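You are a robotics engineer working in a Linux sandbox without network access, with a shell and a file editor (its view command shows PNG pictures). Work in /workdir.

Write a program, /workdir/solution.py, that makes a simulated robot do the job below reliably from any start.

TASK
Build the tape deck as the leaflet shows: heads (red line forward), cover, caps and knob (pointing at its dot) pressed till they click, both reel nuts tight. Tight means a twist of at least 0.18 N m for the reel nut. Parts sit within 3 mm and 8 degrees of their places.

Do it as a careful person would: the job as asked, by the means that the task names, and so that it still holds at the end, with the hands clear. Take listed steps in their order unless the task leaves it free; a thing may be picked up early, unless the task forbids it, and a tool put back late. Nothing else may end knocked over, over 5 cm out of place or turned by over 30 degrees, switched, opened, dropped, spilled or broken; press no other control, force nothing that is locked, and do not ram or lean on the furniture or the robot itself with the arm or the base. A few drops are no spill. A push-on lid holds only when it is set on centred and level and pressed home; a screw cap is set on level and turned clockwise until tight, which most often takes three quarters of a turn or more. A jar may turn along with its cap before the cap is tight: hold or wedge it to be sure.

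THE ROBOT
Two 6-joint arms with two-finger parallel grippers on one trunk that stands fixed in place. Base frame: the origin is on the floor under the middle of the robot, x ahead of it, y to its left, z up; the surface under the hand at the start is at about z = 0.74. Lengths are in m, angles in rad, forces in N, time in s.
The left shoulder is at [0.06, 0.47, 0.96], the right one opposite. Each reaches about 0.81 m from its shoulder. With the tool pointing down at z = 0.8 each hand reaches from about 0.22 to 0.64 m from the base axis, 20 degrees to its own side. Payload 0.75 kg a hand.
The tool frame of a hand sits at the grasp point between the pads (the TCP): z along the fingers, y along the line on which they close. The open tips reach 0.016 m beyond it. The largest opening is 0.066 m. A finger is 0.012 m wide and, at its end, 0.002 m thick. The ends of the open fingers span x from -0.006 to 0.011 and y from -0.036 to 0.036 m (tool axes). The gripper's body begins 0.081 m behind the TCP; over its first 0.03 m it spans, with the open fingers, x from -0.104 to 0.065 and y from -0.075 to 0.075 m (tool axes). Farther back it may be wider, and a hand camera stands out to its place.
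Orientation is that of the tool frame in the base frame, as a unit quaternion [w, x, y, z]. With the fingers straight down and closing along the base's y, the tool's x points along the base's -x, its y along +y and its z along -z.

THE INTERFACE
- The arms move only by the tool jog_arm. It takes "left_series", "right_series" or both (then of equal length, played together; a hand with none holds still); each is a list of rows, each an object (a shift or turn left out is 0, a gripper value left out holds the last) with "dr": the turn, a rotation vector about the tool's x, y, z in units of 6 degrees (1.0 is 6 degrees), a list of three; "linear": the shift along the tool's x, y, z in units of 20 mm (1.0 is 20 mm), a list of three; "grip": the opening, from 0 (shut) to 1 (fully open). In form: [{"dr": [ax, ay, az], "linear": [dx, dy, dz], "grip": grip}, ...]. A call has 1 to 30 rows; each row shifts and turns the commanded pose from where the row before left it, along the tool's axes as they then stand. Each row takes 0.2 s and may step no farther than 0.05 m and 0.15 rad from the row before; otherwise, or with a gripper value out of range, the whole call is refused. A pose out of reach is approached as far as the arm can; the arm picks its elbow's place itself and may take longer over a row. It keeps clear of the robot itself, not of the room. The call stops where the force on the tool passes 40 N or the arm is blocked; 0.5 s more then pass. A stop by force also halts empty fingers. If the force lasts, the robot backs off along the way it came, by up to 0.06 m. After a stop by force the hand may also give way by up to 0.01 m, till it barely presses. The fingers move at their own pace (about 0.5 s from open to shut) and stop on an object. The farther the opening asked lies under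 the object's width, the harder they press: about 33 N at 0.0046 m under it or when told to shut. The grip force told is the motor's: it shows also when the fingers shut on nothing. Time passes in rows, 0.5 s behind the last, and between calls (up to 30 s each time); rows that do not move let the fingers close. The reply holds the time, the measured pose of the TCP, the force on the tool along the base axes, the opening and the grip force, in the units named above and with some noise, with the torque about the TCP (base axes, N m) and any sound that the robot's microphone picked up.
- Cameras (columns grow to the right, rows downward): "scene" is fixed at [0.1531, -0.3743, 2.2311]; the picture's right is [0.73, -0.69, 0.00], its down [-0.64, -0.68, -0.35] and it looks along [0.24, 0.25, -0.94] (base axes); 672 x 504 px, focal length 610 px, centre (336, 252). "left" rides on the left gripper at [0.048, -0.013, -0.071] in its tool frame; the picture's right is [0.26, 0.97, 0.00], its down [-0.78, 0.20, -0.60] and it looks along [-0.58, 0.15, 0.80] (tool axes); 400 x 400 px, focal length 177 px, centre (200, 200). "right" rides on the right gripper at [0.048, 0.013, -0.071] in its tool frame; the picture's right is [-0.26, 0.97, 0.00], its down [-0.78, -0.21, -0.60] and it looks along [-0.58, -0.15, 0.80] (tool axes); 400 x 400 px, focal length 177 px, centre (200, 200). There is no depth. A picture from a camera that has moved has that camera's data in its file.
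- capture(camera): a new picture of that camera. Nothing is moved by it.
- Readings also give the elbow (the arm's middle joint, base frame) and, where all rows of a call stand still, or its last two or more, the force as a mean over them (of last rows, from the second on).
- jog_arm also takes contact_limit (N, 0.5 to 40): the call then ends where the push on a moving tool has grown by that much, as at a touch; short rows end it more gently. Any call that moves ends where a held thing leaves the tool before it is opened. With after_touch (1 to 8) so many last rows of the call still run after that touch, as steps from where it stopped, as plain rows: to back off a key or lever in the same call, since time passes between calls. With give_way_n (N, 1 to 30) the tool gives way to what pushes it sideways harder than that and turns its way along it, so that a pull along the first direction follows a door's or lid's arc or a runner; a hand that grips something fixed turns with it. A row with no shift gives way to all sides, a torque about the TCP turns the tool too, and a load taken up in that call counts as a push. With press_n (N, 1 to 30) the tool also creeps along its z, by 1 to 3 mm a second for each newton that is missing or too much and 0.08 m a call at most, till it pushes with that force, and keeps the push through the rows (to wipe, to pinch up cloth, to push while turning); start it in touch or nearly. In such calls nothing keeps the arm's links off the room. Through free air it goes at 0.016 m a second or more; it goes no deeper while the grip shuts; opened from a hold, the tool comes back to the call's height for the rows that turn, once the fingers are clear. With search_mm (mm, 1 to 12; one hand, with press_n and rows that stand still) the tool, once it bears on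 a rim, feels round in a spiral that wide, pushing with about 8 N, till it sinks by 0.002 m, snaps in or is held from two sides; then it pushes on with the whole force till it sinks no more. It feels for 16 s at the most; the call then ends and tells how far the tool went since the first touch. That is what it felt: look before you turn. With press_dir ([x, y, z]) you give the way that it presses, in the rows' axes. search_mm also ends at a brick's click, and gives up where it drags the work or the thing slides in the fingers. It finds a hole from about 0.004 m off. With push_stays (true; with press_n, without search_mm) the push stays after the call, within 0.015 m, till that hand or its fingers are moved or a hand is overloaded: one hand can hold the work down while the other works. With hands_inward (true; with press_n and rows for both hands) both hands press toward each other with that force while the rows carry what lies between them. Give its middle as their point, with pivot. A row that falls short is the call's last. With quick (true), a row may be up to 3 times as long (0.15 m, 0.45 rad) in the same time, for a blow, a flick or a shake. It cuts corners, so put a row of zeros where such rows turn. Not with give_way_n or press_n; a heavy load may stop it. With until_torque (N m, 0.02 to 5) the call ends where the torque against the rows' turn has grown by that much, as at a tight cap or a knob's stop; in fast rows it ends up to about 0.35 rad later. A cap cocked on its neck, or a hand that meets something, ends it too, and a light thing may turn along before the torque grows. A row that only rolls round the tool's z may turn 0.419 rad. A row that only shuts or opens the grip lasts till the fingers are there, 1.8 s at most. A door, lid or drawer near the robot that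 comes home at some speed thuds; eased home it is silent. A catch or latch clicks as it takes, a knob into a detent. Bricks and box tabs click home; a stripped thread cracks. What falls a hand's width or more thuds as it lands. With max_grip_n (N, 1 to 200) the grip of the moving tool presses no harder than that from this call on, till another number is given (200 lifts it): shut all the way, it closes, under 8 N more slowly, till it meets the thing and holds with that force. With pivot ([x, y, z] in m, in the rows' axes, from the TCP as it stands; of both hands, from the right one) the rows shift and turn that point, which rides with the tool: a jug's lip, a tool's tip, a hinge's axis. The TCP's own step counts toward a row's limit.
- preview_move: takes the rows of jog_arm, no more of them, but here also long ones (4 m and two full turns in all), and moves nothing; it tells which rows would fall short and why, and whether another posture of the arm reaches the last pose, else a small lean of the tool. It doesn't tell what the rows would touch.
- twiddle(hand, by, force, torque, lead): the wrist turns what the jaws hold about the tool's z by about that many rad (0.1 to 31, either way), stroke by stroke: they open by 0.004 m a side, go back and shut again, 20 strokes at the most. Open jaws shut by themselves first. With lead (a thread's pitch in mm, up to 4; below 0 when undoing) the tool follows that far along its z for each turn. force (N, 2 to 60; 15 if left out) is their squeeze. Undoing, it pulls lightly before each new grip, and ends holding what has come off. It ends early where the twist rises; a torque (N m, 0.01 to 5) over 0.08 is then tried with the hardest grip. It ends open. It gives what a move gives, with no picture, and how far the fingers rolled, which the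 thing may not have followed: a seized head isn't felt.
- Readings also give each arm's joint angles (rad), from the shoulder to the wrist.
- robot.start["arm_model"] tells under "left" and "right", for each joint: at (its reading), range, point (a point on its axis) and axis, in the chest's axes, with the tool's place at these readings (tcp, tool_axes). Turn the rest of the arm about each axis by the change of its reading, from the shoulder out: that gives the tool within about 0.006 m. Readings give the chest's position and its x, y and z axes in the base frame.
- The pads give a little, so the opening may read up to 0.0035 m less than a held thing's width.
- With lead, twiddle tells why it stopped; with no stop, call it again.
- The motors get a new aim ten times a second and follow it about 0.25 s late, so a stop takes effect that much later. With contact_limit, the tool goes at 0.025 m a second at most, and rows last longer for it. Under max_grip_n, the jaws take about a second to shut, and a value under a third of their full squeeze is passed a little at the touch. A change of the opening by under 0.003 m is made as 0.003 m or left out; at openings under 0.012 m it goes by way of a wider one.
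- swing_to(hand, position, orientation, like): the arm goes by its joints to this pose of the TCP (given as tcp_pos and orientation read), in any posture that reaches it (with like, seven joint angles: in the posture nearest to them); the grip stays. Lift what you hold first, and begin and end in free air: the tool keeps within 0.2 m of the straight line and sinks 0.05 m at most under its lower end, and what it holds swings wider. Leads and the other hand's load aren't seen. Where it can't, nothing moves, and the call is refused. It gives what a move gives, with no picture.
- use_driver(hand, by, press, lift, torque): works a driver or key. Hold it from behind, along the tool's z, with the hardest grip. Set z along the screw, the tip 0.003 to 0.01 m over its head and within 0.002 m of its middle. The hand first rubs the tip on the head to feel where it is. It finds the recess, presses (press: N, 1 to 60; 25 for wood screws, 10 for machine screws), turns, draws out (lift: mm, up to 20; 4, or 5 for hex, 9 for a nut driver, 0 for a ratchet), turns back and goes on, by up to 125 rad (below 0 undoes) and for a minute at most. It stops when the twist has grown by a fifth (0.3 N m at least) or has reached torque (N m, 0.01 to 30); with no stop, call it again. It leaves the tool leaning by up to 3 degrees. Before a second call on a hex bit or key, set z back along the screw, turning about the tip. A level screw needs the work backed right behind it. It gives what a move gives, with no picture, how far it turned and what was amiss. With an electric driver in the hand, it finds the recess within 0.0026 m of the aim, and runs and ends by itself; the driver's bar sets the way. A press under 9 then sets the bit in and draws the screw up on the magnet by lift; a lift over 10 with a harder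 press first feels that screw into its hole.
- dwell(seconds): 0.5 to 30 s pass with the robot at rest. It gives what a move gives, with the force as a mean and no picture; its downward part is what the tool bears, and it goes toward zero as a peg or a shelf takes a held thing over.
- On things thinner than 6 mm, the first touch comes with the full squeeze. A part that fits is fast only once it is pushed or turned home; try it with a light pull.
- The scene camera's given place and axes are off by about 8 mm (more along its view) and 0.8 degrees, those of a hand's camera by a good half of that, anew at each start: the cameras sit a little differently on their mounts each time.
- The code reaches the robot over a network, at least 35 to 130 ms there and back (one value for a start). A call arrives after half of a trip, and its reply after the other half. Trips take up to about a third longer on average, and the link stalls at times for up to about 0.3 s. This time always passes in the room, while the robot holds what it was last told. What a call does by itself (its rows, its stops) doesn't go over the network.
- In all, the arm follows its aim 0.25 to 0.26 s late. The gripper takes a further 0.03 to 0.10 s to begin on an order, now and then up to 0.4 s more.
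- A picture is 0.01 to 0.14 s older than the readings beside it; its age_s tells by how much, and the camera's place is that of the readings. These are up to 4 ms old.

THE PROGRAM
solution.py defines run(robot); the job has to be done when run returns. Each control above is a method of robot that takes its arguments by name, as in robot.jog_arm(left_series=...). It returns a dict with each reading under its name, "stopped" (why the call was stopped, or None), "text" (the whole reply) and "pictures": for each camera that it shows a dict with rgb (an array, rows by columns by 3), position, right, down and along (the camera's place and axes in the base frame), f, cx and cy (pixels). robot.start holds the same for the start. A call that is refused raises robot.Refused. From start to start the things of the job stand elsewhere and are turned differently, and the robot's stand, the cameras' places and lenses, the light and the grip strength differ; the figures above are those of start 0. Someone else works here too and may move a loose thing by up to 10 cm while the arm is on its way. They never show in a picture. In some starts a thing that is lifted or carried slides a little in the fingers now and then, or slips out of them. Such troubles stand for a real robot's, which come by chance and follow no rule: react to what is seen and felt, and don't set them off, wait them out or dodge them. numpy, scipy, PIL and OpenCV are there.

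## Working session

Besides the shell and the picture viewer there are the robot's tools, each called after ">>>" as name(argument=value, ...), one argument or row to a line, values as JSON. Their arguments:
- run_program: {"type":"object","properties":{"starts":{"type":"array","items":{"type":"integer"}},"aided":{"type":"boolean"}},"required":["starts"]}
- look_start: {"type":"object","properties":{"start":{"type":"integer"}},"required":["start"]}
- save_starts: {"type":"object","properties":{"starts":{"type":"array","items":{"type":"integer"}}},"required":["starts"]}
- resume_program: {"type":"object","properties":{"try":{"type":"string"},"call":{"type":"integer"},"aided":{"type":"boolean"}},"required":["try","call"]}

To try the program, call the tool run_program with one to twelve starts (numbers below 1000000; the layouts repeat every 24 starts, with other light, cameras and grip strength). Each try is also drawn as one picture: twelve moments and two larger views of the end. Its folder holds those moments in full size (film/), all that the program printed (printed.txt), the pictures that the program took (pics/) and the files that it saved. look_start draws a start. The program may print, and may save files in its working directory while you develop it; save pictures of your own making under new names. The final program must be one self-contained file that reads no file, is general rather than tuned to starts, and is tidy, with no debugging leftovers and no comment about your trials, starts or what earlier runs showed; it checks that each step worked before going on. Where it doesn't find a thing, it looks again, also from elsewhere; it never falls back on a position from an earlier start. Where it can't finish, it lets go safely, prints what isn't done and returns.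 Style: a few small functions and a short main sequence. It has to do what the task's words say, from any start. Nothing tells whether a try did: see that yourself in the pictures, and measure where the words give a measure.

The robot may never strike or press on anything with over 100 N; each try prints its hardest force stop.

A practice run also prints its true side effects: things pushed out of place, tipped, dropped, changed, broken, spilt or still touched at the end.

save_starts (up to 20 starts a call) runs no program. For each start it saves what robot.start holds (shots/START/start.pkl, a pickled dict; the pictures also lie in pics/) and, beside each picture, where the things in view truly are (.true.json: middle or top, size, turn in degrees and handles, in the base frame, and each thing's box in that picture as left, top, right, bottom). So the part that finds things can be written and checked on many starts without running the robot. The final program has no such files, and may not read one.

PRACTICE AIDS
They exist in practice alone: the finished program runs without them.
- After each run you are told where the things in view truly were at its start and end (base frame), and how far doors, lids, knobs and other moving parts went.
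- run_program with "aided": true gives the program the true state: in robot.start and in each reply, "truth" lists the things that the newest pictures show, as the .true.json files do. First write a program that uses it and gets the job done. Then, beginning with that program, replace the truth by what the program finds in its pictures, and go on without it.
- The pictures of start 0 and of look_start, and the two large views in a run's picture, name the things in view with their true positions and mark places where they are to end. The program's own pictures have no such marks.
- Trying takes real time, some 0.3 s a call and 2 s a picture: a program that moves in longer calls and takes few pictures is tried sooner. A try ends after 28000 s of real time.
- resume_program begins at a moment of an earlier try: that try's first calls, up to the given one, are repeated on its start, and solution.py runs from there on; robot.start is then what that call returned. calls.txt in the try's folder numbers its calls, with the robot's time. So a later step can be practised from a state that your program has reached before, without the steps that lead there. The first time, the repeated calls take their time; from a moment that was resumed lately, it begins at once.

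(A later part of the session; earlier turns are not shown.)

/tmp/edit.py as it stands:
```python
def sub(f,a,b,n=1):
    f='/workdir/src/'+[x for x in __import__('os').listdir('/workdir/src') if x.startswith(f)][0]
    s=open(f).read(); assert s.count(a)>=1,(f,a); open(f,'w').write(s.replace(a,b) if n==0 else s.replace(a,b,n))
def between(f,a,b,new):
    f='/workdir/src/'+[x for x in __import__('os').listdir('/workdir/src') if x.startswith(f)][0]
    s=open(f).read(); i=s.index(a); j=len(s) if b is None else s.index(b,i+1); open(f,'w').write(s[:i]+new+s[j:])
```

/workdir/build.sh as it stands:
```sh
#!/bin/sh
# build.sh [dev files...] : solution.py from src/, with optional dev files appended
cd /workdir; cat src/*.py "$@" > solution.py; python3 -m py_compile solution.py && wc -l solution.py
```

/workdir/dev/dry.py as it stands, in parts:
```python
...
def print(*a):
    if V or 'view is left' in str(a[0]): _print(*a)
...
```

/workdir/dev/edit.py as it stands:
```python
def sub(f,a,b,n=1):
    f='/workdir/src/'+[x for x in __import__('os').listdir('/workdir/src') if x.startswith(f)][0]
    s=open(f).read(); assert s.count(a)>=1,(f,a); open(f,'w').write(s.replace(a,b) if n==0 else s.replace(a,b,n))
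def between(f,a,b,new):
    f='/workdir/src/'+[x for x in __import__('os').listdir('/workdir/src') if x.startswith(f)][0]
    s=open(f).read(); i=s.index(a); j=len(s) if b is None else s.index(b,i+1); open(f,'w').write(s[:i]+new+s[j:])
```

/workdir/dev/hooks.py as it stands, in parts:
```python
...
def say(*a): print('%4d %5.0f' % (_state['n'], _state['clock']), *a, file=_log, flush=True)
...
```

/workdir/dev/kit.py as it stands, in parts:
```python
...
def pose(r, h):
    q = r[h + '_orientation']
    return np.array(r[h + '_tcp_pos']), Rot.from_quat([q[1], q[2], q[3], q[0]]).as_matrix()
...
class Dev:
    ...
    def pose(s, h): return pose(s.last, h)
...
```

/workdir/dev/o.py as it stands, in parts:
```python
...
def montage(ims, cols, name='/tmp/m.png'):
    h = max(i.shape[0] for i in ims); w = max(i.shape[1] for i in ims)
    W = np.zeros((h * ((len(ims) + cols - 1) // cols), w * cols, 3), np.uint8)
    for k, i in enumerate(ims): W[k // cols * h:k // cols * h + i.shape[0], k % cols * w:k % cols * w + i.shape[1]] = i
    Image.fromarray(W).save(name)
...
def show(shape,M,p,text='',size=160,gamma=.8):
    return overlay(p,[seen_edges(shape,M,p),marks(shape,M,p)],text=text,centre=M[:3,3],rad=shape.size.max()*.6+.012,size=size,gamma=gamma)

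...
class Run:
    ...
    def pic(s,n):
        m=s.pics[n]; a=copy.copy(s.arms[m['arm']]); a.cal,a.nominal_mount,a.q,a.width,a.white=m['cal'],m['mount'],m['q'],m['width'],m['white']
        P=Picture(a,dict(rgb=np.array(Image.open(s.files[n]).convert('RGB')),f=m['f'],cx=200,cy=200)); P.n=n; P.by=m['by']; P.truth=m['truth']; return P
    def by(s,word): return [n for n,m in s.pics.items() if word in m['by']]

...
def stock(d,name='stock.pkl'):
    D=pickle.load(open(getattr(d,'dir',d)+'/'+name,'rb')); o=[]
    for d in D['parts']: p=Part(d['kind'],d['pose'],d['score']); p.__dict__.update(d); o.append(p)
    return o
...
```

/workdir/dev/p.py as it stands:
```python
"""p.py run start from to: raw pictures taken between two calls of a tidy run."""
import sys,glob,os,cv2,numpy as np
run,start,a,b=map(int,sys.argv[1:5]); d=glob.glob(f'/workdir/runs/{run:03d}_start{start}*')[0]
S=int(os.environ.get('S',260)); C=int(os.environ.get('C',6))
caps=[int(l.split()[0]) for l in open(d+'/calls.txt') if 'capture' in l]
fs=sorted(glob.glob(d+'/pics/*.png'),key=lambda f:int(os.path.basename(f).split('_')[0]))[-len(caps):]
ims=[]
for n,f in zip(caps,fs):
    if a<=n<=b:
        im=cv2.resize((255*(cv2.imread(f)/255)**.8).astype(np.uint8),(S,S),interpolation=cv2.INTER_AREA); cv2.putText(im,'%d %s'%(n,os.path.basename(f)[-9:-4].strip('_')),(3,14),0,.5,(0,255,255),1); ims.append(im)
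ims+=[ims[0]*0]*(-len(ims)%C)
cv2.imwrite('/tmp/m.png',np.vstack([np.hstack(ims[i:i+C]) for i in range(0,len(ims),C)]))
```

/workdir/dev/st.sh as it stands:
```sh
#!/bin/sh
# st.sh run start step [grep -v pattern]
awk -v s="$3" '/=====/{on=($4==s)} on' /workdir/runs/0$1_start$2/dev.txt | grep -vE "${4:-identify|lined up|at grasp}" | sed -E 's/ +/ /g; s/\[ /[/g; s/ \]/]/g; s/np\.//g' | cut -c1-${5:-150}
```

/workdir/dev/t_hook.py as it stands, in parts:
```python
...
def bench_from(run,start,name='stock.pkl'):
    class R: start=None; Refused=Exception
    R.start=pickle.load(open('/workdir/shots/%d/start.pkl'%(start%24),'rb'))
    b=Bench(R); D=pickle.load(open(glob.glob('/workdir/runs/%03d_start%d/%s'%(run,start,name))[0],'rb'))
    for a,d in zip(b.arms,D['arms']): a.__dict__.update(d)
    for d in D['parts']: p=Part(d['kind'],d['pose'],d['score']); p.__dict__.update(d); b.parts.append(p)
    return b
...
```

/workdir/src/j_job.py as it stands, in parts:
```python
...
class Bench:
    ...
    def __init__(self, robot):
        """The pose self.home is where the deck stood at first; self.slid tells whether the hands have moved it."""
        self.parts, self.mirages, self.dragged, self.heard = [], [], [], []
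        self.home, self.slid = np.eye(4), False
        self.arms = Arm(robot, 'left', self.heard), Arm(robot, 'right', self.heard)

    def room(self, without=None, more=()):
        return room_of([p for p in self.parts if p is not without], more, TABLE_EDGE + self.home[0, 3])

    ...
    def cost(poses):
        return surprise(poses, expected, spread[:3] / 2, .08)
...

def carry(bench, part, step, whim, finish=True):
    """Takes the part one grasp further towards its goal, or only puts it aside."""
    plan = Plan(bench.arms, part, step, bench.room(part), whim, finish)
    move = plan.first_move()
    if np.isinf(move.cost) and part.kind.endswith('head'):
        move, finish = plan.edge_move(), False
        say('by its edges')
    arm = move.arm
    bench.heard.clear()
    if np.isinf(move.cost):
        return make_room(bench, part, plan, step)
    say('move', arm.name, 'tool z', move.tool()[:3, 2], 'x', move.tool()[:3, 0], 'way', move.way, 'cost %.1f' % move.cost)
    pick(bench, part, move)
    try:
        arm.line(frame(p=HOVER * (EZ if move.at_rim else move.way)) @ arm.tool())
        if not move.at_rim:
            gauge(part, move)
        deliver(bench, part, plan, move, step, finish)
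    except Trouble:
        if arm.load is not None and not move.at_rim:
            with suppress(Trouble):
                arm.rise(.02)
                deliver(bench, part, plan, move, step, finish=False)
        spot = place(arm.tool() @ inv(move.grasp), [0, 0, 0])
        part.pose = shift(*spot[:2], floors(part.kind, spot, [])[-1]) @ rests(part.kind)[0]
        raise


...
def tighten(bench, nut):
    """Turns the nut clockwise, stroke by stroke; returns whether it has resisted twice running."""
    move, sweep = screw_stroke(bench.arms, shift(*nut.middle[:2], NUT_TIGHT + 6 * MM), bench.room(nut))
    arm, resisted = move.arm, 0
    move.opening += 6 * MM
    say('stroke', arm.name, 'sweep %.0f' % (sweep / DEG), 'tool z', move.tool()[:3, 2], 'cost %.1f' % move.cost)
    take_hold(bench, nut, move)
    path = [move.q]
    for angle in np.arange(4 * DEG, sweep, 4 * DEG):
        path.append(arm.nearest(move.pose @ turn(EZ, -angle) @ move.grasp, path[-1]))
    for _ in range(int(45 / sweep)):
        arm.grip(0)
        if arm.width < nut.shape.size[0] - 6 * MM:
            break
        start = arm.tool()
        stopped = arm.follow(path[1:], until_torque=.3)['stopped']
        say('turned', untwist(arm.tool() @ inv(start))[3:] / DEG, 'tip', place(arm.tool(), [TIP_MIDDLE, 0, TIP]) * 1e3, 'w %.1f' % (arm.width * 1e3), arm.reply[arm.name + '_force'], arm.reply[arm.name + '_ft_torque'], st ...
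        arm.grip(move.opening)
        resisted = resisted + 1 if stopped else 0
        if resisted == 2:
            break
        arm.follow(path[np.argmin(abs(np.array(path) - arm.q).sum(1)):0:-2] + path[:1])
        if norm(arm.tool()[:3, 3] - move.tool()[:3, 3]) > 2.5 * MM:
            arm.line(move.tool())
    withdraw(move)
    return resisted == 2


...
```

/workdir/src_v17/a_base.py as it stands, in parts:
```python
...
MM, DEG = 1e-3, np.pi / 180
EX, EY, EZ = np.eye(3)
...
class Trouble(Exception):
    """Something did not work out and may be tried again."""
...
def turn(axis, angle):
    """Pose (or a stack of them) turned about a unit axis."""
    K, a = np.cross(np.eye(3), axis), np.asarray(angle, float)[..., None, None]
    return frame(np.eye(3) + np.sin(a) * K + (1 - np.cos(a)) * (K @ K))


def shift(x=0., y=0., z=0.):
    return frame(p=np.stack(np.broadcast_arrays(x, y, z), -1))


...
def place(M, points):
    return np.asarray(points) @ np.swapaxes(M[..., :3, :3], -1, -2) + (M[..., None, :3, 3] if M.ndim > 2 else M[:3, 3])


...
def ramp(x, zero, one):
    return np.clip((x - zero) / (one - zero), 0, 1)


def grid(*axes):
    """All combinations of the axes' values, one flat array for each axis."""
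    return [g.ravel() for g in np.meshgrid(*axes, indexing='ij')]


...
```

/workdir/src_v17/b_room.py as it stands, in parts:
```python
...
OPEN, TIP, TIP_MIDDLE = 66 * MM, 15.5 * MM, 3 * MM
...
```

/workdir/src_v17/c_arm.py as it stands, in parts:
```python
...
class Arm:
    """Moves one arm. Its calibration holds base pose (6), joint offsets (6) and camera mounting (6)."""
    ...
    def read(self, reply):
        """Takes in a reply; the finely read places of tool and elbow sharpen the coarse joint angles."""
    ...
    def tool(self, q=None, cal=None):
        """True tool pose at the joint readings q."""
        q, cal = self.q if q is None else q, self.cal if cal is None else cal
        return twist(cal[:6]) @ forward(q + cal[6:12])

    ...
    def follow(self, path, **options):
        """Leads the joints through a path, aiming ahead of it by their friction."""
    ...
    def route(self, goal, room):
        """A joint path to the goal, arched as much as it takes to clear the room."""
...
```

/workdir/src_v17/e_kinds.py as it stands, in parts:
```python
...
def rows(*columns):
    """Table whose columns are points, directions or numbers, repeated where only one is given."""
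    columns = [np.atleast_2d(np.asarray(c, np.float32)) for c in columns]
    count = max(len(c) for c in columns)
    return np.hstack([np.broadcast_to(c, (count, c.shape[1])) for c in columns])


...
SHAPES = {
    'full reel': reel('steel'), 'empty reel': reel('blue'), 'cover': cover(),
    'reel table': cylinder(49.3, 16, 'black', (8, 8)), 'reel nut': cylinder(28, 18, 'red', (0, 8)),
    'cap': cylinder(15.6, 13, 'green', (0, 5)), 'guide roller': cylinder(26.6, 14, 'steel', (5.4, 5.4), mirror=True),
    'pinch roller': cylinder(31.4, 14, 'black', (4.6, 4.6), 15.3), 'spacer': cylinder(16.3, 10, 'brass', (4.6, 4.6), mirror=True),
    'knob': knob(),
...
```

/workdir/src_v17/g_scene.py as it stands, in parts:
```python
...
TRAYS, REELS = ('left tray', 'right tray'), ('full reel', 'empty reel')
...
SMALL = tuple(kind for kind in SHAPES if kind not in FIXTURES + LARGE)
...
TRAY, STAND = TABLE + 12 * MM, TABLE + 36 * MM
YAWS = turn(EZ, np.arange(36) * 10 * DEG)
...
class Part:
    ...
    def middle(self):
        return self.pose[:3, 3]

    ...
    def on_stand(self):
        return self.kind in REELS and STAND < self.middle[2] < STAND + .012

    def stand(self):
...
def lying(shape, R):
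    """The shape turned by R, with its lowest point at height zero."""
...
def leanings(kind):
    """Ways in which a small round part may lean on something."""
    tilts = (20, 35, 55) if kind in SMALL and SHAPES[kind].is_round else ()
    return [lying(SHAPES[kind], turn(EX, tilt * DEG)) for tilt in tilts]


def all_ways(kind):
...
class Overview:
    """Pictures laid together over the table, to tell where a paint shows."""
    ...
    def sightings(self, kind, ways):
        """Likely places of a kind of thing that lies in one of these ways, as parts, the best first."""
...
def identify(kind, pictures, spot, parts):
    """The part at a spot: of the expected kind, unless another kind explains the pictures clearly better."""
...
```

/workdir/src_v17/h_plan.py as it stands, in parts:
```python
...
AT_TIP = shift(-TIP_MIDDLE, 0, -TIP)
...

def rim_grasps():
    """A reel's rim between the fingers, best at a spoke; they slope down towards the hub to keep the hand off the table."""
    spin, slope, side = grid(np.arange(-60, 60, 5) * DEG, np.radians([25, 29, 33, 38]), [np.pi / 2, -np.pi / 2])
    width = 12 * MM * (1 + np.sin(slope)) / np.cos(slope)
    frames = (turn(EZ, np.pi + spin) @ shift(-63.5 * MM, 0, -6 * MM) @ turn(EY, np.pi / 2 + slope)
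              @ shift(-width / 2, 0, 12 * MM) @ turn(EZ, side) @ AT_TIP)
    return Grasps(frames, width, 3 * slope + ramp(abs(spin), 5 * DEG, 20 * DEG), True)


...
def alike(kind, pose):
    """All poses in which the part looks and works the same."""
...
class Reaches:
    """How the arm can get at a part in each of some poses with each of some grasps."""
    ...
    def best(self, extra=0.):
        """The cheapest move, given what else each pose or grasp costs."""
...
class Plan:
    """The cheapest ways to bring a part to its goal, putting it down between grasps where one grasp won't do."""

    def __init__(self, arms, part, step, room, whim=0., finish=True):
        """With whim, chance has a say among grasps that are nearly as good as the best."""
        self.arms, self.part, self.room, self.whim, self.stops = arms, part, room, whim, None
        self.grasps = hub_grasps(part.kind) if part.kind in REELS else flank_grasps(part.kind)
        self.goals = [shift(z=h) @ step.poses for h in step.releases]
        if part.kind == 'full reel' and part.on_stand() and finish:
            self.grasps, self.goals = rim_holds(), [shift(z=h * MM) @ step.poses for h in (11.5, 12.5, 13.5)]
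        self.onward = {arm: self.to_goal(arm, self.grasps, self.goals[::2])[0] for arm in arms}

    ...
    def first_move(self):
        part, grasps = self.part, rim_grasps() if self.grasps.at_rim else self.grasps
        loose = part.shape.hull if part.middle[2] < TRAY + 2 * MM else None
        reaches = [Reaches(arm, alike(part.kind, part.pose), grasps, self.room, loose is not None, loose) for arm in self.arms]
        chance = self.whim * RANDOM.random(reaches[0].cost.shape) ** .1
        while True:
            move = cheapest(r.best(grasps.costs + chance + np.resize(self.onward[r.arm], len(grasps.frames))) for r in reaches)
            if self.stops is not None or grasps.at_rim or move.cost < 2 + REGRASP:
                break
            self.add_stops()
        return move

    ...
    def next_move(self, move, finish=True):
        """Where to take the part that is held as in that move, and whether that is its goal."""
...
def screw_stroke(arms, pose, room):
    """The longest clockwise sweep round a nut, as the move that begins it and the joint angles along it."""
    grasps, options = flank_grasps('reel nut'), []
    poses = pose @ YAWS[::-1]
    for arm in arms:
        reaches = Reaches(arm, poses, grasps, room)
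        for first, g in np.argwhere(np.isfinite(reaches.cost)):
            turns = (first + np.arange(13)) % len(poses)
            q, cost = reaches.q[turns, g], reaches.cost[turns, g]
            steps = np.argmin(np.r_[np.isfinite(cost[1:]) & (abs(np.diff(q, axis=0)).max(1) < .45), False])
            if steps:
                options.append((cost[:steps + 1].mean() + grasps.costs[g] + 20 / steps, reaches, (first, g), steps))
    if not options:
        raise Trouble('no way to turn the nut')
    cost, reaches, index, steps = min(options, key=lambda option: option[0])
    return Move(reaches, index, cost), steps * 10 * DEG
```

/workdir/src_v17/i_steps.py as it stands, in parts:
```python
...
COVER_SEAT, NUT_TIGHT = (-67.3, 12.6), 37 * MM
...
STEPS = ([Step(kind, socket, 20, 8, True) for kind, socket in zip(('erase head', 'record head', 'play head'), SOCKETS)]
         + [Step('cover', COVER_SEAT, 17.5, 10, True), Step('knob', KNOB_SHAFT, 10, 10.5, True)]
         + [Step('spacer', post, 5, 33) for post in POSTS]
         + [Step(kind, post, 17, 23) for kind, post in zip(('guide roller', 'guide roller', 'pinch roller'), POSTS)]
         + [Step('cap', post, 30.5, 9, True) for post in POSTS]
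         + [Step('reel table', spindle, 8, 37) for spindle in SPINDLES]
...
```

```bash
cd /workdir; S=400 C=3 python3 dev/p.py 51 180 1440 1450; cat dev/o.py | head -80; cat dev/t_hook.py | head -40
```

```text
import os,glob,json,pickle,time,sys,copy
from PIL import Image
for _f in sorted(glob.glob('/workdir/src/*.py')): exec(compile(open(_f).read(),_f,'exec'))
np.set_printoptions(precision=3, suppress=True, linewidth=220)
def say(*a): print(*a)
class FakeRobot:
    def __init__(s,n): s.start=pickle.load(open(f'/workdir/shots/{n%24}/start.pkl','rb'))
def loadrun(run,start=None,own=False):
    d=glob.glob(f'/workdir/runs/{run:03d}_start{"*" if start is None else start}')[0] if isinstance(run,int) else run
    D=pickle.load(open(d+'/dump.pkl','rb')); n=int(d.split('start')[-1].split('_')[0]); arms={}
    for k,v in D['arms'].items():
        a=arms[k]=Arm(FakeRobot(n),k,[]); a.cal,a.doubt,a.nominal_mount=v['cal'],v['doubt'],v['nominal_mount']
    pics=[]
    for i,p in enumerate(D['pics']):
        a=arms[p['arm']]; a.q,a.width=p['q'],p['width']; c=a.cal
        if own: a.cal=p['cal']
        P=Picture(a,dict(rgb=p['rgb'],f=p['f'],cx=200,cy=200)); P.tag=p['tag']; P.index=i; P.cal0=p['cal']; pics.append(P); a.cal=c
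    return arms,pics,D
def truth(n): return json.load(open(glob.glob(f'/workdir/shots/{n%24}/pics/*scene*.true.json')[0]))['things']
def montage(ims, cols, name='/tmp/m.png'):
    h = max(i.shape[0] for i in ims); w = max(i.shape[1] for i in ims)
    W = np.zeros((h * ((len(ims) + cols - 1) // cols), w * cols, 3), np.uint8)
    for k, i in enumerate(ims): W[k // cols * h:k // cols * h + i.shape[0], k % cols * w:k % cols * w + i.shape[1]] = i
    Image.fromarray(W).save(name)
def overlay(p,pts=(),k=1,text='',centre=None,rad=None,size=200,gamma=1):
    if centre is None: A=np.array([[k,0,(k-1)/2],[0,k,(k-1)/2.]]); n=int(400*k)
    else:
        Y=place(p.view,np.array(centre)); u=p.pixels(Y); k=size/2/(rad/norm(Y)*p.focal*(norm(Y)/Y[2])**1.5); n=size; A=np.array([[k,0,n/2-k*u[0]],[0,k,n/2-k*u[1]]])
    im=cv2.warpAffine(255*(p.rgb/255)**gamma,A,(n,n),flags=cv2.INTER_CUBIC).clip(0,255).astype(np.uint8)
    for X,c in zip(pts,[(255,0,255),(0,255,255),(0,255,0),(255,255,0)]*20):
        X=np.asarray(X)
        if not len(X): continue
        uv=X if X.shape[-1]==2 else p.project(X)
        for u in np.clip(uv@A[:,:2].T+A[:,2],-99,3000): cv2.circle(im,np.int32(u*16),11,c,-1,cv2.LINE_AA,4)
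    cv2.putText(im,str(text),(3,13),0,.45,(255,255,0),1); return im

_loadrun=loadrun
def loadrun(run,start=None,own=False):
    arms,pics,D=_loadrun(run,start,own)
    for p,d in zip(pics,D['pics']): p.truth=d.get('truth')
    for a in arms.values(): a.white=D['arms'][a.name].get('white') if D['arms'][a.name].get('white') is not None else plate_colour([p for p in pics if p.arm is a][:8]) if any(p.arm is a for p in pics) else None
    return arms,pics,D

NAME={'roller spacer':'spacer','roller cap':'cap','head cover':'cover'}
def seen_edges(shape,M,p):
    E=shape.edges; eye=place(inv(M),p.camera[:3,3]); f=lambda n:((eye-E[:,:3])*n).sum(1)>0
    a,b=f(E[:,6:9]),f(E[:,9:12]); return place(M,E[(a^b)|(a&b&(E[:,12]>0)),:3])
def marks(shape,M,p):
    o=[np.zeros((0,3))]; eye=place(inv(M),p.camera[:3,3])
    for k,S in shape.spots.items():
        if k in('red','steel') and k!=shape.paint: o.append(place(M,S[(S[:,6]>0)&(((eye-S[:,:3])*S[:,3:6]).sum(1)>0),:3]))
    if 'green' in shape.spots and shape.paint!='green': o.append(place(M,[[0,0,-.018]]))
    return np.concatenate(o)
def show(shape,M,p,text='',size=160,gamma=.8):
    return overlay(p,[seen_edges(shape,M,p),marks(shape,M,p)],text=text,centre=M[:3,3],rad=shape.size.max()*.6+.012,size=size,gamma=gamma)

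def ortho(pics,z=TABLE,cell=.002,xr=(-.28,.42),yr=(-.62,.68)):
    x,y=np.meshgrid(np.arange(xr[1],xr[0],-cell),np.arange(yr[1],yr[0],-cell),indexing='ij'); P=np.stack([x,y,0*x+z],-1); A=0;W=1e-12
    for p in pics:
        uv=p.project(P); d=p.camera[:3,3]-P; w=sample(p.free,uv)*(d[...,2]/norm(d,axis=-1))**30*(place(p.view,P)[...,2]>.02)
        A=A+sample(p.rgb,uv)*w[...,None]; W=W+w
    return np.uint8(np.clip(A/W[...,None],0,255))

def runfolder(run,start): return glob.glob(f'/workdir/runs/{run:03d}_start{start}*')[0]
def metas(run,start):
    f=open(runfolder(run,start)+'/meta.pkl','rb'); o=[]
    while True:
        try: o.append(pickle.load(f))
        except Exception: return o
class Run:
    def __init__(s,run,start):
        s.dir=runfolder(run,start); s.meta=metas(run,start); s.pics={m['n']:m for m in s.meta if m.get('pic')}; s.files=dict(zip(s.pics,sorted(glob.glob(s.dir+'/pics/*.png'),key=lambda f:int(os.path.basename(f).split('_')[0]))[-len(s.pics):])); s.robot=FakeRobot(start); s.arms={k:Arm(s.robot,k,[]) for k in('left','right')}
    def pic(s,n):
        m=s.pics[n]; a=copy.copy(s.arms[m['arm']]); a.cal,a.nominal_mount,a.q,a.width,a.white=m['cal'],m['mount'],m['q'],m['width'],m['white']
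        P=Picture(a,dict(rgb=np.array(Image.open(s.files[n]).convert('RGB')),f=m['f'],cx=200,cy=200)); P.n=n; P.by=m['by']; P.truth=m['truth']; return P
    def by(s,word): return [n for n,m in s.pics.items() if word in m['by']]

def note(**k): pass
def stock(d,name='stock.pkl'):
    D=pickle.load(open(getattr(d,'dir',d)+'/'+name,'rb')); o=[]
exec(open('/workdir/dev/o.py').read())
import time
def bench_from(run,start,name='stock.pkl'):
    class R: start=None; Refused=Exception
    R.start=pickle.load(open('/workdir/shots/%d/start.pkl'%(start%24),'rb'))
    b=Bench(R); D=pickle.load(open(glob.glob('/workdir/runs/%03d_start%d/%s'%(run,start,name))[0],'rb'))
    for a,d in zip(b.arms,D['arms']): a.__dict__.update(d)
    for d in D['parts']: p=Part(d['kind'],d['pose'],d['score']); p.__dict__.update(d); b.parts.append(p)
    return b
CASES=[(46,16,'erase head',(144,232),None),(46,16,'erase head',(97,225),2),(46,16,'erase head',(39,191),2),(42,134,'record head',(175,313),None),(44,155,'guide roller',(161,-239),None),(42,143,'guide roller',(172,-196),None),(42,140,'guide roller',(134,-211),None),(46,136,'erase head',(196,175),'m')]
for run,start,kind,xy,way in CASES:
    b=bench_from(run,start); xy=np.array(xy)*MM
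    p=min([p for p in b.parts if p.kind==kind],key=lambda p:norm(p.middle[:2]-xy))
    if way==2: p.pose=shift(*xy,TABLE)@turn(EZ,1.1)@rests(kind)[2]
    else: p.pose[:2,3]=xy
    step=next(s for s in STEPS if s.kind==kind); t=time.time()
    plan=Plan(b.arms,p,step,b.room(p)); m=plan.first_move(); t1=time.time()
    try:
        move,off=best_drag(plan,b.room(),0)
        print(start,kind,xy*1e3,'grasp %.1f'%m.cost,move.arm.name,'z',move.tool()[:3,2].round(2),'at',((move.pose[:3,3]-p.middle)*1e3).round(),'by',(off*1e3).round(),'runup %.0f'%(1e3*run_up(p,move,unit(off))),'cost %.1f'%move.cost,'t %.0f %.0f'%(t1-t,time.time()-t1),flush=True)
    except Trouble as e: print(start,kind,xy*1e3,e)
    try: ms=drag_touches(plan,b.room())
    except Trouble: continue
    offsets = circle(1, 24)[:, None] * np.arange(1, 16)[:, None] * .01
    hooks=[m for m in ms if m.pose[2,3]<p.middle[2]]; by={}
    for m in hooks:
        c=np.maximum.accumulate(drag_costs(plan,m,offsets),1)[:,2]; s=tuple(((m.pose[:2,3]-p.middle[:2])*1e3).round().astype(int).tolist())
        by[s]=min(by.get(s,(np.inf,np.inf)),(round(float(c.min()),1),round(float(m.cost),1)))
    print('   hooks',len(hooks),by)
```

View /tmp/m.png

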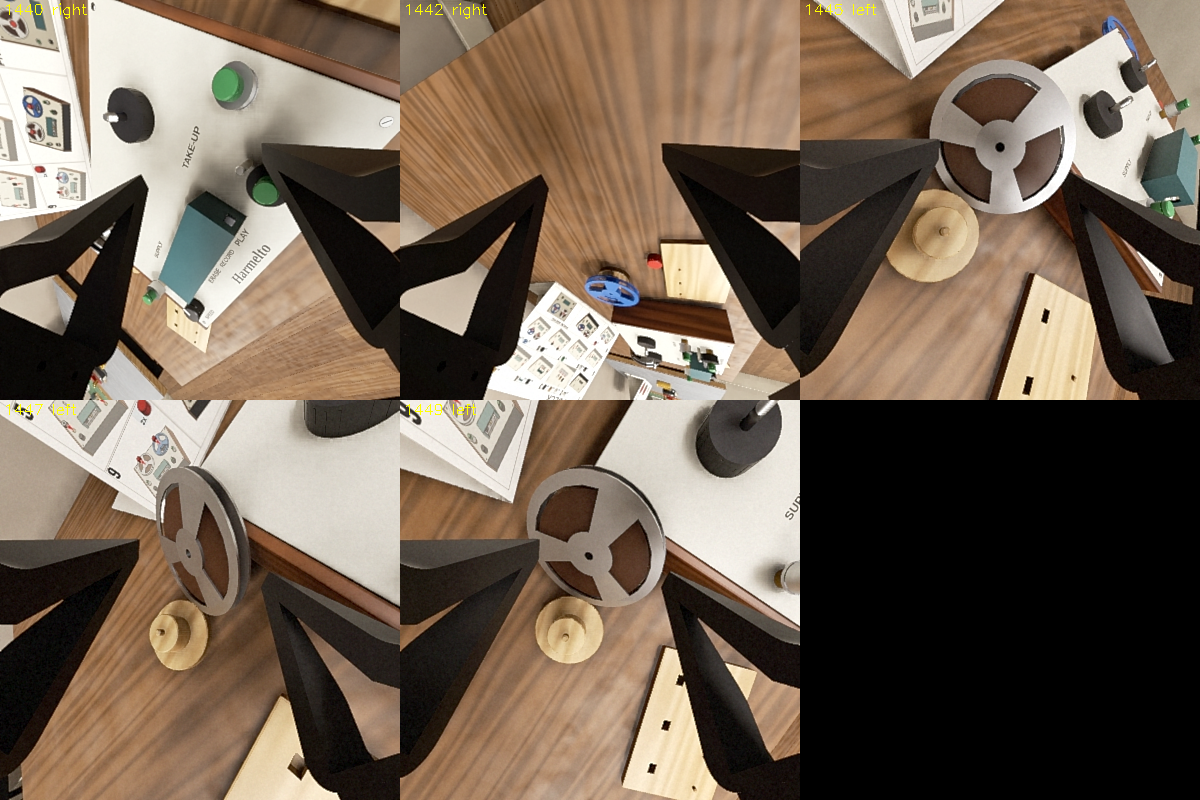

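```bash
cd /workdir; cp -r src src_v18; cat > /tmp/e1.py <<'E'
exec(open('/workdir/dev/edit.py').read())
sub('g_', '''    """Ways in which a small round part may lean on something."""
    tilts = (20, 35, 55) if kind in SMALL and SHAPES[kind].is_round else ()
    return [lying(SHAPES[kind], turn(EX, tilt * DEG)) for tilt in tilts]
''', '''    """Ways in which a reel or a small round part may lean on something."""
    tilts = (20, 35, 55) if kind in SMALL + REELS and SHAPES[kind].is_round else ()
    return [lying(SHAPES[kind], turn(EX, tilt * DEG) @ spin) for tilt in tilts for spin in YAWS[:12 if kind in REELS else 1:4]]
''')
sub('g_', "return self.kind in REELS and STAND < self.middle[2] < STAND + .012", "return self.kind in REELS and STAND < self.middle[2] < STAND + .012 and self.pose[2, 2] > .97")
E
python3 /tmp/e1.py; sed -n 80,100p dev/o.py; cat > dev/t_lean.py <<'E'
exec(open('/workdir/dev/o.py').read())
import time
R=Run(51,180); parts=stock(R,'after15.pkl'); parts=[p for p in parts if p.kind!='full reel']
print([(p.kind,(p.middle*1e3).round()) for p in parts if p.kind in ('stand','empty reel')])
seeks=R.by('seek'); ims=[]
groups=[[n for n in seeks if a<n<=b] for a,b in ((913,919),(919,929),(935,976),(976,1016),(1016,1057))]
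for g in groups:
    t=time.time(); pics=[R.pic(n) for n in g]
    s=Overview(pics,parts,True).sightings('full reel',all_ways('full reel'))
    print(len(g),['%s %s %.2f'%((p.middle*1e3).round(),p.pose[:3,2].round(2),p.score) for p in s],'%.0fs'%(time.time()-t),flush=True)
for m in R.meta:
    if m.get('inspected')=='full reel' and norm(m['pose'][:2,3]-[.105,.196])<.02:
        t=time.time(); pics=[R.pic(n) for n in m['views']]
        p=identify('full reel',pics,np.array([.103,.195,-.0325]),parts)
        print(m['n'],(p.middle*1e3).round(1),p.pose[:3,2].round(2),p.score,'%.0fs'%(time.time()-t),flush=True)
        ims+=[show(p.shape,p.pose,q,size=260) for q in pics]
montage(ims,3)
E
python3 dev/t_lean.py
```

```text
    D=pickle.load(open(getattr(d,'dir',d)+'/'+name,'rb')); o=[]
    for d in D['parts']: p=Part(d['kind'],d['pose'],d['score']); p.__dict__.update(d); o.append(p)
    return o
def bench_of(start,names=('inspected.pkl','stock.pkl')):
    for name in names:
        fs=sorted(glob.glob(f'/workdir/runs/*_start{start}/{name}'))
        if fs: break
    b=Bench(FakeRobot(start)); D=pickle.load(open(fs[-1],'rb'))
    for a,d in zip(b.arms,D['arms']): a.__dict__.update({k:v for k,v in d.items() if k in('cal','doubt','nominal_mount','white')})
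    b.parts=stock(os.path.dirname(fs[-1]),name); return b
[('empty reel', array([ 109., -279.,  -32.]))]
3 ['[-90. 120.  55.] [-0.82 -0.01  0.57] 0.55', '[104. 203. -20.] [0.05 0.82 0.57] 0.38', '[-87. -87.  55.] [-0.82  0.03  0.57] 0.30', '[213.  49. -20.] [0.79 0.23 0.57] 0.23'] 1s
4 ['[-112. -340.  -35.] [-0.34 -0.01  0.94] 0.64'] 1s
18 ['[106. 203. -19.] [0.09 0.81 0.57] 0.30'] 2s
18 ['[104. 205. -20.] [-0.04  0.82  0.57] 0.66', '[ 66. -65.  41.] [ 0.57 -0.06  0.82] 0.39', '[ 266. -152.  -19.] [0.79 0.21 0.57] 0.29'] 2s
18 ['[ 88. -77.  27.] [-0.03 -0.34  0.94] 0.63', '[106. 201. -20.] [0.01 0.82 0.57] 0.49', '[ 264. -105.  -20.] [0.76 0.31 0.57] 0.21'] 2s
identify full reel 0.71 []
1160 [104.1 200.7 -24.9] [0.01 0.72 0.7 ] 0.70848495 1s
identify full reel 0.73 []
1304 [104.1 200.3 -25.1] [-0.    0.72  0.69] 0.73198026 1s
identify full reel 0.74 []
1449 [104.4 200.6 -25.3] [-0.    0.71  0.71] 0.7409652 1s
```

```bash
cd /workdir; cat > dev/t_lean2.py <<'E'
exec(open('/workdir/dev/t_hook.py').read().split('CASES=')[0])
b=bench_from(51,180,'after15.pkl'); old=[p for p in b.parts if p.kind=='full reel'][0]; b.parts.remove(old); b.parts.append(old.stand())
R=Run(51,180); m=[m for m in R.meta if m.get('inspected')=='full reel'][-1]
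p=identify('full reel',[R.pic(n) for n in m['views']],np.array([.103,.195,-.0325]),b.parts); b.parts.append(p)
step=STEPS[16]
for spin in (0,30,60,90):
    q=Part(p.kind,p.pose@turn(EZ,spin*DEG)); b.parts[-1]=q
    t=time.time(); plan=Plan(b.arms,q,step,b.room(q)); m=plan.first_move()
    print(spin,'cost %.1f'%m.cost,m.arm.name,'z',m.tool()[:3,2].round(2),'y',m.tool()[:3,1].round(2),'in part z',m.grasp[:3,2].round(2),'way',m.way,'%.0fs'%(time.time()-t))
    if np.isfinite(m.cost):
        n,final=plan.next_move(m); print('   next',final,n.pose[:3,3]*1e3,n.tool()[:3,2].round(2),n.cost)
    for arm in b.arms:
        r=Reaches(arm,alike(q.kind,q.pose),plan.grasps,plan.room,True,q.shape.hull); print('   ',arm.name,np.isfinite(r.cost).sum(),r.cost.min(), end='')
        r=Reaches(arm,alike(q.kind,q.pose),rim_grasps(),plan.room); print('  rim',np.isfinite(r.cost).sum(),r.cost.min())
E
python3 dev/t_lean2.py; dev/st.sh 44 147 17 xxxx 170 | head -60
```

```text
identify full reel 0.74 []
0 cost inf left z [-0.05 -1.    0.08] y [ 1.   -0.04  0.05] in part z [ 0.77  0.   -0.64] way [0. 0. 0.] 1s
    left 0 inf  rim 5 0.1739966720342636
    right 0 inf  rim 0 inf
30 cost 6.7 left z [ 0.19 -0.46 -0.87] y [ 0.83 -0.39  0.4 ] in part z [ 0.34 -0.   -0.94] way [0. 0. 1.] 1s
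   next False [ 25.  430.  -68.5] [ 0.32  0.12 -0.94] 3.7920129787500274
    left 22 2.157347908585103  rim 5 0.1739966720342636
    right 0 inf  rim 0 inf
60 cost inf left z [ 0.64 -0.75 -0.15] y [ 0.56  0.59 -0.58] in part z [ 0.77  0.   -0.64] way [0. 0. 0.] 1s
    left 0 inf  rim 5 0.1739966720342636
    right 0 inf  rim 0 inf
90 cost 2.8 left z [ 0.36 -0.16 -0.92] y [ 0.83 -0.39  0.4 ] in part z [-0.64  0.   -0.77] way [0. 0. 1.] 0s
   next True [58. 80. 22.] [ 0.32 -0.56 -0.77] 0.5701853103655489
    left 22 2.085608255551685  rim 5 0.1739966720342636
    right 0 inf  rim 0 inf
1060 2004 ===== 17 empty reel
1066 2016 identify empty reel 1.43 []
1066 2016 inspected empty reel [87.57 -290.94 -32.49] -> empty reel [88.37 -290.42 -32.5] up [0. 0. 1.] score 1.43
1066 2016 move right tool z [0.08 -0.03 -1.] x [0.94 -0.33 0.09] way [0. 0. 1.] cost 0.2
1068 2019 hover empty reel score 1.39 moved [-0.45 -0.63 0.]
1072 2024 at grasp, miss in tool [0.36 -0.42 -0.44 2.61 -2.18 9.34]
1073 2026 gripped 40.4 of 42.0 miss in tool [0.06 0.04 0.18 1.68 -3.26 9.5]
1074 2027 PRINT Trouble with the empty reel: it has slipped out of the fingers.
1074 2027 TROUBLE it has slipped out of the fingers
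1079 2033 deck 0.99 [-0.97 -0.25 -0. -0. 0.01 -3.4]
1085 2044 identify empty reel -0.04 []
1085 2044 inspected empty reel [83.36 -291.53 -68.5] -> empty reel [73.88 -290.44 -32.5] up [0. 0. 1.] score -0.04
1091 2049 seek empty reel 3 [88 -346 -32] 0.58
1097 2060 identify empty reel 0.79 []
1097 2060 inspected empty reel [88.78 -346.53 -32.5] -> empty reel [91.58 -341.78 -56.85] up [0.22 0.1 0.97] score 0.79
1103 2071 identify empty reel 0.71 []
1103 2071 inspected empty reel [91.58 -341.78 -56.85] -> empty reel [90.65 -340.45 -57.63] up [0.21 0.01 0.98] score 0.71
1103 2071 move right tool z [0.03 0.33 -0.94] x [-0.45 0.85 0.28] way [0. 0. 1.] cost 1.4
1105 2077 hover empty reel score 0.71 moved [2.21 1.66 0.]
1112 2087 at grasp, miss in tool [3.25 4.23 -14.45 -10.79 4.5 4.53]
1113 2088 gripped 0.0 of 42.0 miss in tool [-0.33 5.16 -10.97 -20.19 -1.71 9.58]
1115 2090 PRINT Trouble with the empty reel: the fingers did not close on it properly.
1115 2090 TROUBLE the fingers did not close on it properly
1120 2096 deck 0.98 [-0.51 0.04 -0. -0. 0. -2.73]
1126 2106 identify empty reel 0.81 []
1126 2106 inspected empty reel [92.86 -338.79 -57.63] -> empty reel [92.29 -341.4 -55.37] up [-0.16 0.34 0.93] score 0.81
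1126 2106 move right tool z [0.07 0.57 -0.82] x [-0.51 0.73 0.47] way [0. 0. 1.] cost 3.4
1128 2112 hover empty reel score 0.70 moved [-3. 4.27 0.]
1132 2118 at grasp, miss in tool [5.06 9.3 -13.9 -21.9 10.06 6.79]
1133 2119 gripped 0.0 of 42.0 miss in tool [-1.69 4.8 -7.98 -17.11 -3.68 5.94]
1135 2122 PRINT Trouble with the empty reel: the fingers did not close on it properly.
1135 2122 TROUBLE the fingers did not close on it properly
1141 2129 deck 0.99 [-0.2 0.41 -0. -0. 0. -1.72]
1147 2138 identify empty reel 1.03 []
1147 2138 inspected empty reel [89.29 -337.13 -55.37] -> empty reel [89.97 -332.29 -54.68] up [-0.16 0.01 0.99] score 1.03
1147 2138 move right tool z [-0.02 0.07 -1.] x [-0.31 0.95 0.08] way [0. 0. 1.] cost 2.4
1149 2144 hover empty reel score 1.05 moved [-0.8 -0.7 0.]
1155 2152 at grasp, miss in tool [-0.77 0.39 -0.57 -0.46 0.08 4.52]
1156 2154 gripped 40.4 of 42.0 miss in tool [-0.71 0.2 -0.37 0.29 0.49 4.69]
1158 2155 gauge 0.83 was 0.17 shift [0.18 0.08 -5.2] turn [0. 6.73 0.] SLID w 40.4
1158 2155 next True [58. -80. 22.] up [0. 0. 1.] tool z [0.2 0. -0.98] cost 0.3
1160 2158 gauge 0.83 was 0.81 shift [0.09 0.04 0.05] turn [0. 0.83 0.] w 40.4
1169 2172 lined up True [-0.95 0.22 25.68]
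1170 2178 searched False [1.11 1.08 -0.17] sank
1170 2178 pressed False [1.11 1.08 -0.17] [-1.0, 0.2, 1.7]
1177 2188 examined empty reel [0.76 1.11 -0.27 0. 0. -1.35] score 1.28
```

```bash
cd /workdir; cat > /tmp/e2.py <<'E'
exec(open('/workdir/dev/edit.py').read())
sub('h_', '''def rim_grasps():
    """A reel's rim between the fingers, best at a spoke; they slope down towards the hub to keep the hand off the table."""
    spin, slope, side = grid(np.arange(-60, 60, 5) * DEG, np.radians([25, 29, 33, 38]), [np.pi / 2, -np.pi / 2])
    width = 12 * MM * (1 + np.sin(slope)) / np.cos(slope)
    frames = (turn(EZ, np.pi + spin) @ shift(-63.5 * MM, 0, -6 * MM) @ turn(EY, np.pi / 2 + slope)
              @ shift(-width / 2, 0, 12 * MM) @ turn(EZ, side) @ AT_TIP)
''', '''def rim_grasps(level):
    """A reel's rim between the fingers, best at a spoke; at a level reel they slope down to keep the hand off the table."""
    slopes = [25, 29, 33, 38] if level else [0, 8, 16, 25]
    spin, slope, side = grid(np.arange(-60, 60, 5) * DEG, np.radians(slopes), [np.pi / 2, -np.pi / 2])
    width, depth = 12 * MM * (1 + np.sin(slope)) / np.cos(slope), (12 + 8 * ramp(slope, 25 * DEG, 0)) * MM
    frames = (turn(EZ, np.pi + spin) @ shift(-63.5 * MM, 0, -6 * MM) @ turn(EY, np.pi / 2 + slope)
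              @ shift(-width / 2, 0, depth) @ turn(EZ, side) @ AT_TIP)
''')
sub('h_', "def __init__(self, arms, part, step, room, whim=0., finish=True):", "def __init__(self, arms, part, step, room, whim=0., by_rim=False):")
sub('h_', "        if part.kind == 'full reel' and part.on_stand() and finish:\n", "        if by_rim:\n")
sub('h_', "rim_grasps() if self.grasps.at_rim", "rim_grasps(part.on_stand()) if self.grasps.at_rim")
sub('j_', '''def carry(bench, part, step, whim, finish=True):
    """Takes the part one grasp further towards its goal, or only puts it aside."""
    plan = Plan(bench.arms, part, step, bench.room(part), whim, finish)
    move = plan.first_move()
''', '''def first_plan(bench, part, step, whim, finish):
    """A plan and its first move. A reel that stands free may be taken by its rim, which suits the full one best."""
    free_rim = finish and part.kind in REELS and (part.on_stand() or part.pose[2, 2] < .97)
    for by_rim in [part.kind == 'full reel', part.kind != 'full reel'] if free_rim else [False]:
        plan = Plan(bench.arms, part, step, bench.room(part), whim, by_rim)
        move = plan.first_move()
        if np.isfinite(move.cost):
            break
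    return plan, move


def carry(bench, part, step, whim, finish=True):
    """Takes the part one grasp further towards its goal, or only puts it aside."""
    plan, move = first_plan(bench, part, step, whim, finish)
''')
sub('j_', "shift(*nut.middle[:2], NUT_TIGHT + 6 * MM)", "shift(*nut.middle[:2], np.clip(nut.middle[2], NUT_TIGHT + 2 * MM, NUT_TIGHT + 6 * MM))")
sub('h_', "cost[:steps + 1].mean() + grasps.costs[g] + 20 / steps", "cost[:steps + 1].mean() + 2 * grasps.costs[g] + 20 / steps")
E
python3 /tmp/e2.py; sed -n 1,60p src/a_base.py; cat > dev/t_lean2.py <<'E'
exec(open('/workdir/dev/t_hook.py').read().split('CASES=')[0])
b=bench_from(51,180,'after15.pkl'); old=[p for p in b.parts if p.kind=='full reel'][0]; b.parts.remove(old); b.parts.append(old.stand())
R=Run(51,180); m=[m for m in R.meta if m.get('inspected')=='full reel'][-1]
p=identify('full reel',[R.pic(n) for n in m['views']],np.array([.103,.195,-.0325]),b.parts); b.parts.append(p)
step=STEPS[16]
for spin in (0,30,60,90):
    q=Part(p.kind,p.pose@turn(EZ,spin*DEG)); b.parts[-1]=q
    t=time.time(); plan,m=first_plan(b,q,step,0,True)
    print(spin,'cost %.1f'%m.cost,m.at_rim,m.arm.name,'tip',place(m.tool(),TIP*EZ)*1e3,'z',m.tool()[:3,2].round(2),'y',m.tool()[:3,1].round(2),'in part z',m.grasp[:3,2].round(2),'way',m.way,'%.0fs'%(time.time()-t))
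E
python3 dev/t_lean2.py
```

```text
"""Builds the tape deck with two arms, guided by their hand cameras.

All places are kept in the deck's frame: origin in the middle of its top plate, x to the back, y to the left, z up.
"""
import re
from contextlib import suppress
from itertools import product

import cv2
import numpy as np
from numpy.linalg import inv, norm
from scipy.ndimage import gaussian_filter1d
from scipy.spatial.transform import Rotation

cv2.setNumThreads(1)
MM, DEG = 1e-3, np.pi / 180
EX, EY, EZ = np.eye(3)
RANDOM = np.random.default_rng(0)


class Trouble(Exception):
    """Something did not work out and may be tried again."""


class Unreachable(Trouble):
    """Neither hand can get at a thing."""


class Failure(Exception):
    """The job cannot go on."""


# ---------------------------------------------------------------- poses

def frame(R=np.eye(3), p=(0, 0, 0)):
    """Pose matrix (or a stack of them) from rotation and position."""
    R, p = np.asarray(R), np.asarray(p)
    M = np.zeros(np.broadcast_shapes(R.shape[:-2], p.shape[:-1]) + (4, 4))
    M[..., :3, :3], M[..., :3, 3], M[..., 3, 3] = R, p, 1
    return M


def turn(axis, angle):
    """Pose (or a stack of them) turned about a unit axis."""
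    K, a = np.cross(np.eye(3), axis), np.asarray(angle, float)[..., None, None]
    return frame(np.eye(3) + np.sin(a) * K + (1 - np.cos(a)) * (K @ K))


def shift(x=0., y=0., z=0.):
    return frame(p=np.stack(np.broadcast_arrays(x, y, z), -1))


def twist(x):
    """Pose from a shift and a rotation vector."""
    return frame(cv2.Rodrigues(np.array(x[3:6], float))[0], x[:3])


def untwist(M):
    return np.r_[M[:3, 3], Rotation.from_matrix(M[:3, :3]).as_rotvec()]

identify full reel 0.74 []Traceback (most recent call last):
  File "/workdir/dev/t_lean2.py", line 8, in <module>
    t=time.time(); plan,m=first_plan(b,q,step,0,True)
                          ~~~~~~~~~~^^^^^^^^^^^^^^^^^
  File "/workdir/src/j_job.py", line 510, in first_plan
    move = plan.first_move()
  File "/workdir/src/h_plan.py", line 228, in first_move
    part, grasps = self.part, rim_grasps(part.on_stand()) if self.grasps.at_rim else self.grasps
                                         ^^^^
UnboundLocalError: cannot access local variable 'part' where it is not associated with a value
```

```bash
cd /workdir; cat > /tmp/e3.py <<'E'
exec(open('/workdir/dev/edit.py').read())
sub('h_', "rim_grasps(part.on_stand()) if self.grasps.at_rim", "rim_grasps(self.part.on_stand()) if self.grasps.at_rim")
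E
python3 /tmp/e3.py; python3 dev/t_lean2.py
cat > dev/t_stops.py <<'E'
exec(open('/workdir/dev/t_hook.py').read().split('CASES=')[0])
import sys
from multiprocessing import Pool
def one(start):
    b=bench_from(50 if start<180 else 51,start,'after2.pkl'); p=[p for p in b.parts if p.kind=='cover'][0]; step=STEPS[3]; out=[]
    for k in range(4):
        plan,m=first_plan(b,p,step,0,True)
        if np.isinf(m.cost): out.append('inf'); break
        n,final=plan.next_move(m)
        out.append('%s z%.2f c%.1f -> %s'%(m.arm.name[0],m.tool()[2,2],m.cost,'GOAL z%.2f'%n.tool()[2,2] if final else (n.pose[:3,3]*1e3).round()))
        if final: break
        p.pose=n.pose
    return '%d at %s | '%(start,'') + ' | '.join(out)
with Pool(8) as P: print('\n'.join(P.map(one,range(168,192))))
E
nproc; time python3 dev/t_stops.py
```

```text
identify full reel 0.74 []
0 cost inf False left tip [103.706 201.706 -12.055] z [-0.05 -1.    0.08] y [ 1.   -0.04  0.05] in part z [ 0.77  0.   -0.64] way [0. 0. 0.] 1s
30 cost 6.7 False left tip [106.722 206.211 -24.708] z [ 0.19 -0.46 -0.87] y [ 0.83 -0.39  0.4 ] in part z [ 0.34 -0.   -0.94] way [0. 0. 1.] 1s
60 cost inf False left tip [111.373 204.397 -14.69 ] z [ 0.64 -0.75 -0.15] y [ 0.56  0.59 -0.58] in part z [ 0.77  0.   -0.64] way [0. 0. 0.] 1s
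90 cost 2.8 False left tip [103.26  203.217 -20.409] z [ 0.36 -0.16 -0.92] y [ 0.83 -0.39  0.4 ] in part z [-0.64  0.   -0.77] way [0. 0. 1.] 0s
2
168 at  | l z-0.87 c1.3 -> GOAL z-0.87
169 at  | l z-0.98 c2.9 -> [-185.  200.  -57.] | r z-1.00 c0.2 -> GOAL z-1.00
170 at  | l z-0.87 c0.7 -> GOAL z-0.87
171 at  | l z-0.94 c1.1 -> GOAL z-0.94
172 at  | l z-0.77 c1.1 -> GOAL z-0.77
173 at  | l z-0.87 c1.3 -> GOAL z-0.87
174 at  | l z-0.87 c2.3 -> GOAL z-0.87
175 at  | l z-0.94 c1.6 -> GOAL z-0.94
176 at  | l z-0.64 c1.9 -> GOAL z-0.64
177 at  | l z-0.77 c1.8 -> GOAL z-0.77
178 at  | l z-0.64 c1.8 -> GOAL z-0.64
179 at  | l z-0.98 c2.9 -> [-185.  260.  -57.] | r z-0.98 c0.2 -> GOAL z-0.98
180 at  | l z-0.87 c1.2 -> GOAL z-0.87
181 at  | l z-0.64 c2.8 -> GOAL z-0.64
182 at  | l z-0.98 c0.2 -> GOAL z-0.98
183 at  | l z-0.94 c0.4 -> GOAL z-0.94
184 at  | l z-0.64 c3.6 -> GOAL z-0.64
185 at  | l z-0.94 c0.3 -> GOAL z-0.94
186 at  | l z-0.94 c0.6 -> GOAL z-0.94
187 at  | l z-0.94 c5.9 -> [-185.  140.  -57.] | r z-1.00 c1.3 -> GOAL z-1.00
188 at  | l z-0.98 c4.9 -> [-185.  160.  -57.] | r z-0.98 c1.2 -> GOAL z-0.98
189 at  | l z-0.77 c1.3 -> GOAL z-0.77
190 at  | l z-0.77 c1.8 -> GOAL z-0.77
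191 at  | l z-0.77 c3.5 -> GOAL z-0.77
real	0m2.411s
user	0m3.758s
sys	0m0.716s
```

```bash
cd /workdir; cat > /tmp/e3.py <<'E'
exec(open('/workdir/dev/edit.py').read())
sub('h_', "slopes = [25, 29, 33, 38] if level else [0, 8, 16, 25]", "slopes = [0, 8, 16] * (not level) + [25, 29, 33, 38]")
E
python3 /tmp/e3.py; python3 dev/t_lean2.py
cat > dev/drop.py <<'E'


_travel, _do_step = Arm.travel, do_step
_dice = np.random.default_rng()
def _travel2(self, goal, room):
    if self.load is None or not _state.get('drop'): return _travel(self, goal, room)
    _state['drop'] = False; share = _dice.uniform(.1, 1.05)
    def jog(rows, **o):
        k = min(int(share * len(rows)), len(rows) - 1); rows = [dict(r) for r in rows[:k + 2]]
        rows[k]['grip'] = min(1, (self.width + .02) / OPEN); self.load = None
        Arm.jog(self, rows, **o)
    self.jog = jog
    try: self.follow(self.route(goal, room))
    finally: del self.jog
    self.opening = self.width
    say('DROPPED at %.2f' % share, place(self.tool(), TIP * EZ) * 1e3)
    raise Trouble('it has slipped out of the fingers')
Arm.travel = _travel2
def do_step(bench, step):
    _state['drop'] = step.kind in DROP
    return _do_step(bench, step)
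E
cat > dev/cfg.py <<'E'
RESUME, INSPECT, ONLY, CACHE, LIMIT, GO_ON, FORCE = None, False, [3, 14, 15, 16, 17], True, 520, True, False
DROP = ('cover', 'full reel', 'empty reel')
E
./build.sh dev/hooks.py dev/cfg.py dev/drop.py dev/exp8.py
```

```text
identify full reel 0.74 []
0 cost 3.6 True left tip [ 57.776 197.905 -28.096] z [ 0.79 -0.47 -0.4 ] y [0.61 0.53 0.59] in part z [-0.68 -0.39 -0.62] way [-0.789  0.47   0.396] 0s
30 cost 2.6 True left tip [ 57.776 197.905 -28.096] z [ 0.79 -0.47 -0.4 ] y [0.61 0.53 0.59] in part z [-0.79  0.   -0.62] way [-0.789  0.47   0.396] 0s
60 cost 3.6 True left tip [ 57.776 197.905 -28.096] z [ 0.79 -0.47 -0.4 ] y [0.61 0.53 0.59] in part z [-0.68  0.39 -0.62] way [-0.789  0.47   0.396] 0s
90 cost 3.6 True left tip [ 57.776 197.905 -28.096] z [ 0.79 -0.47 -0.4 ] y [0.61 0.53 0.59] in part z [-0.39  0.68 -0.62] way [-0.789  0.47   0.396] 0s
2378 solution.py
```

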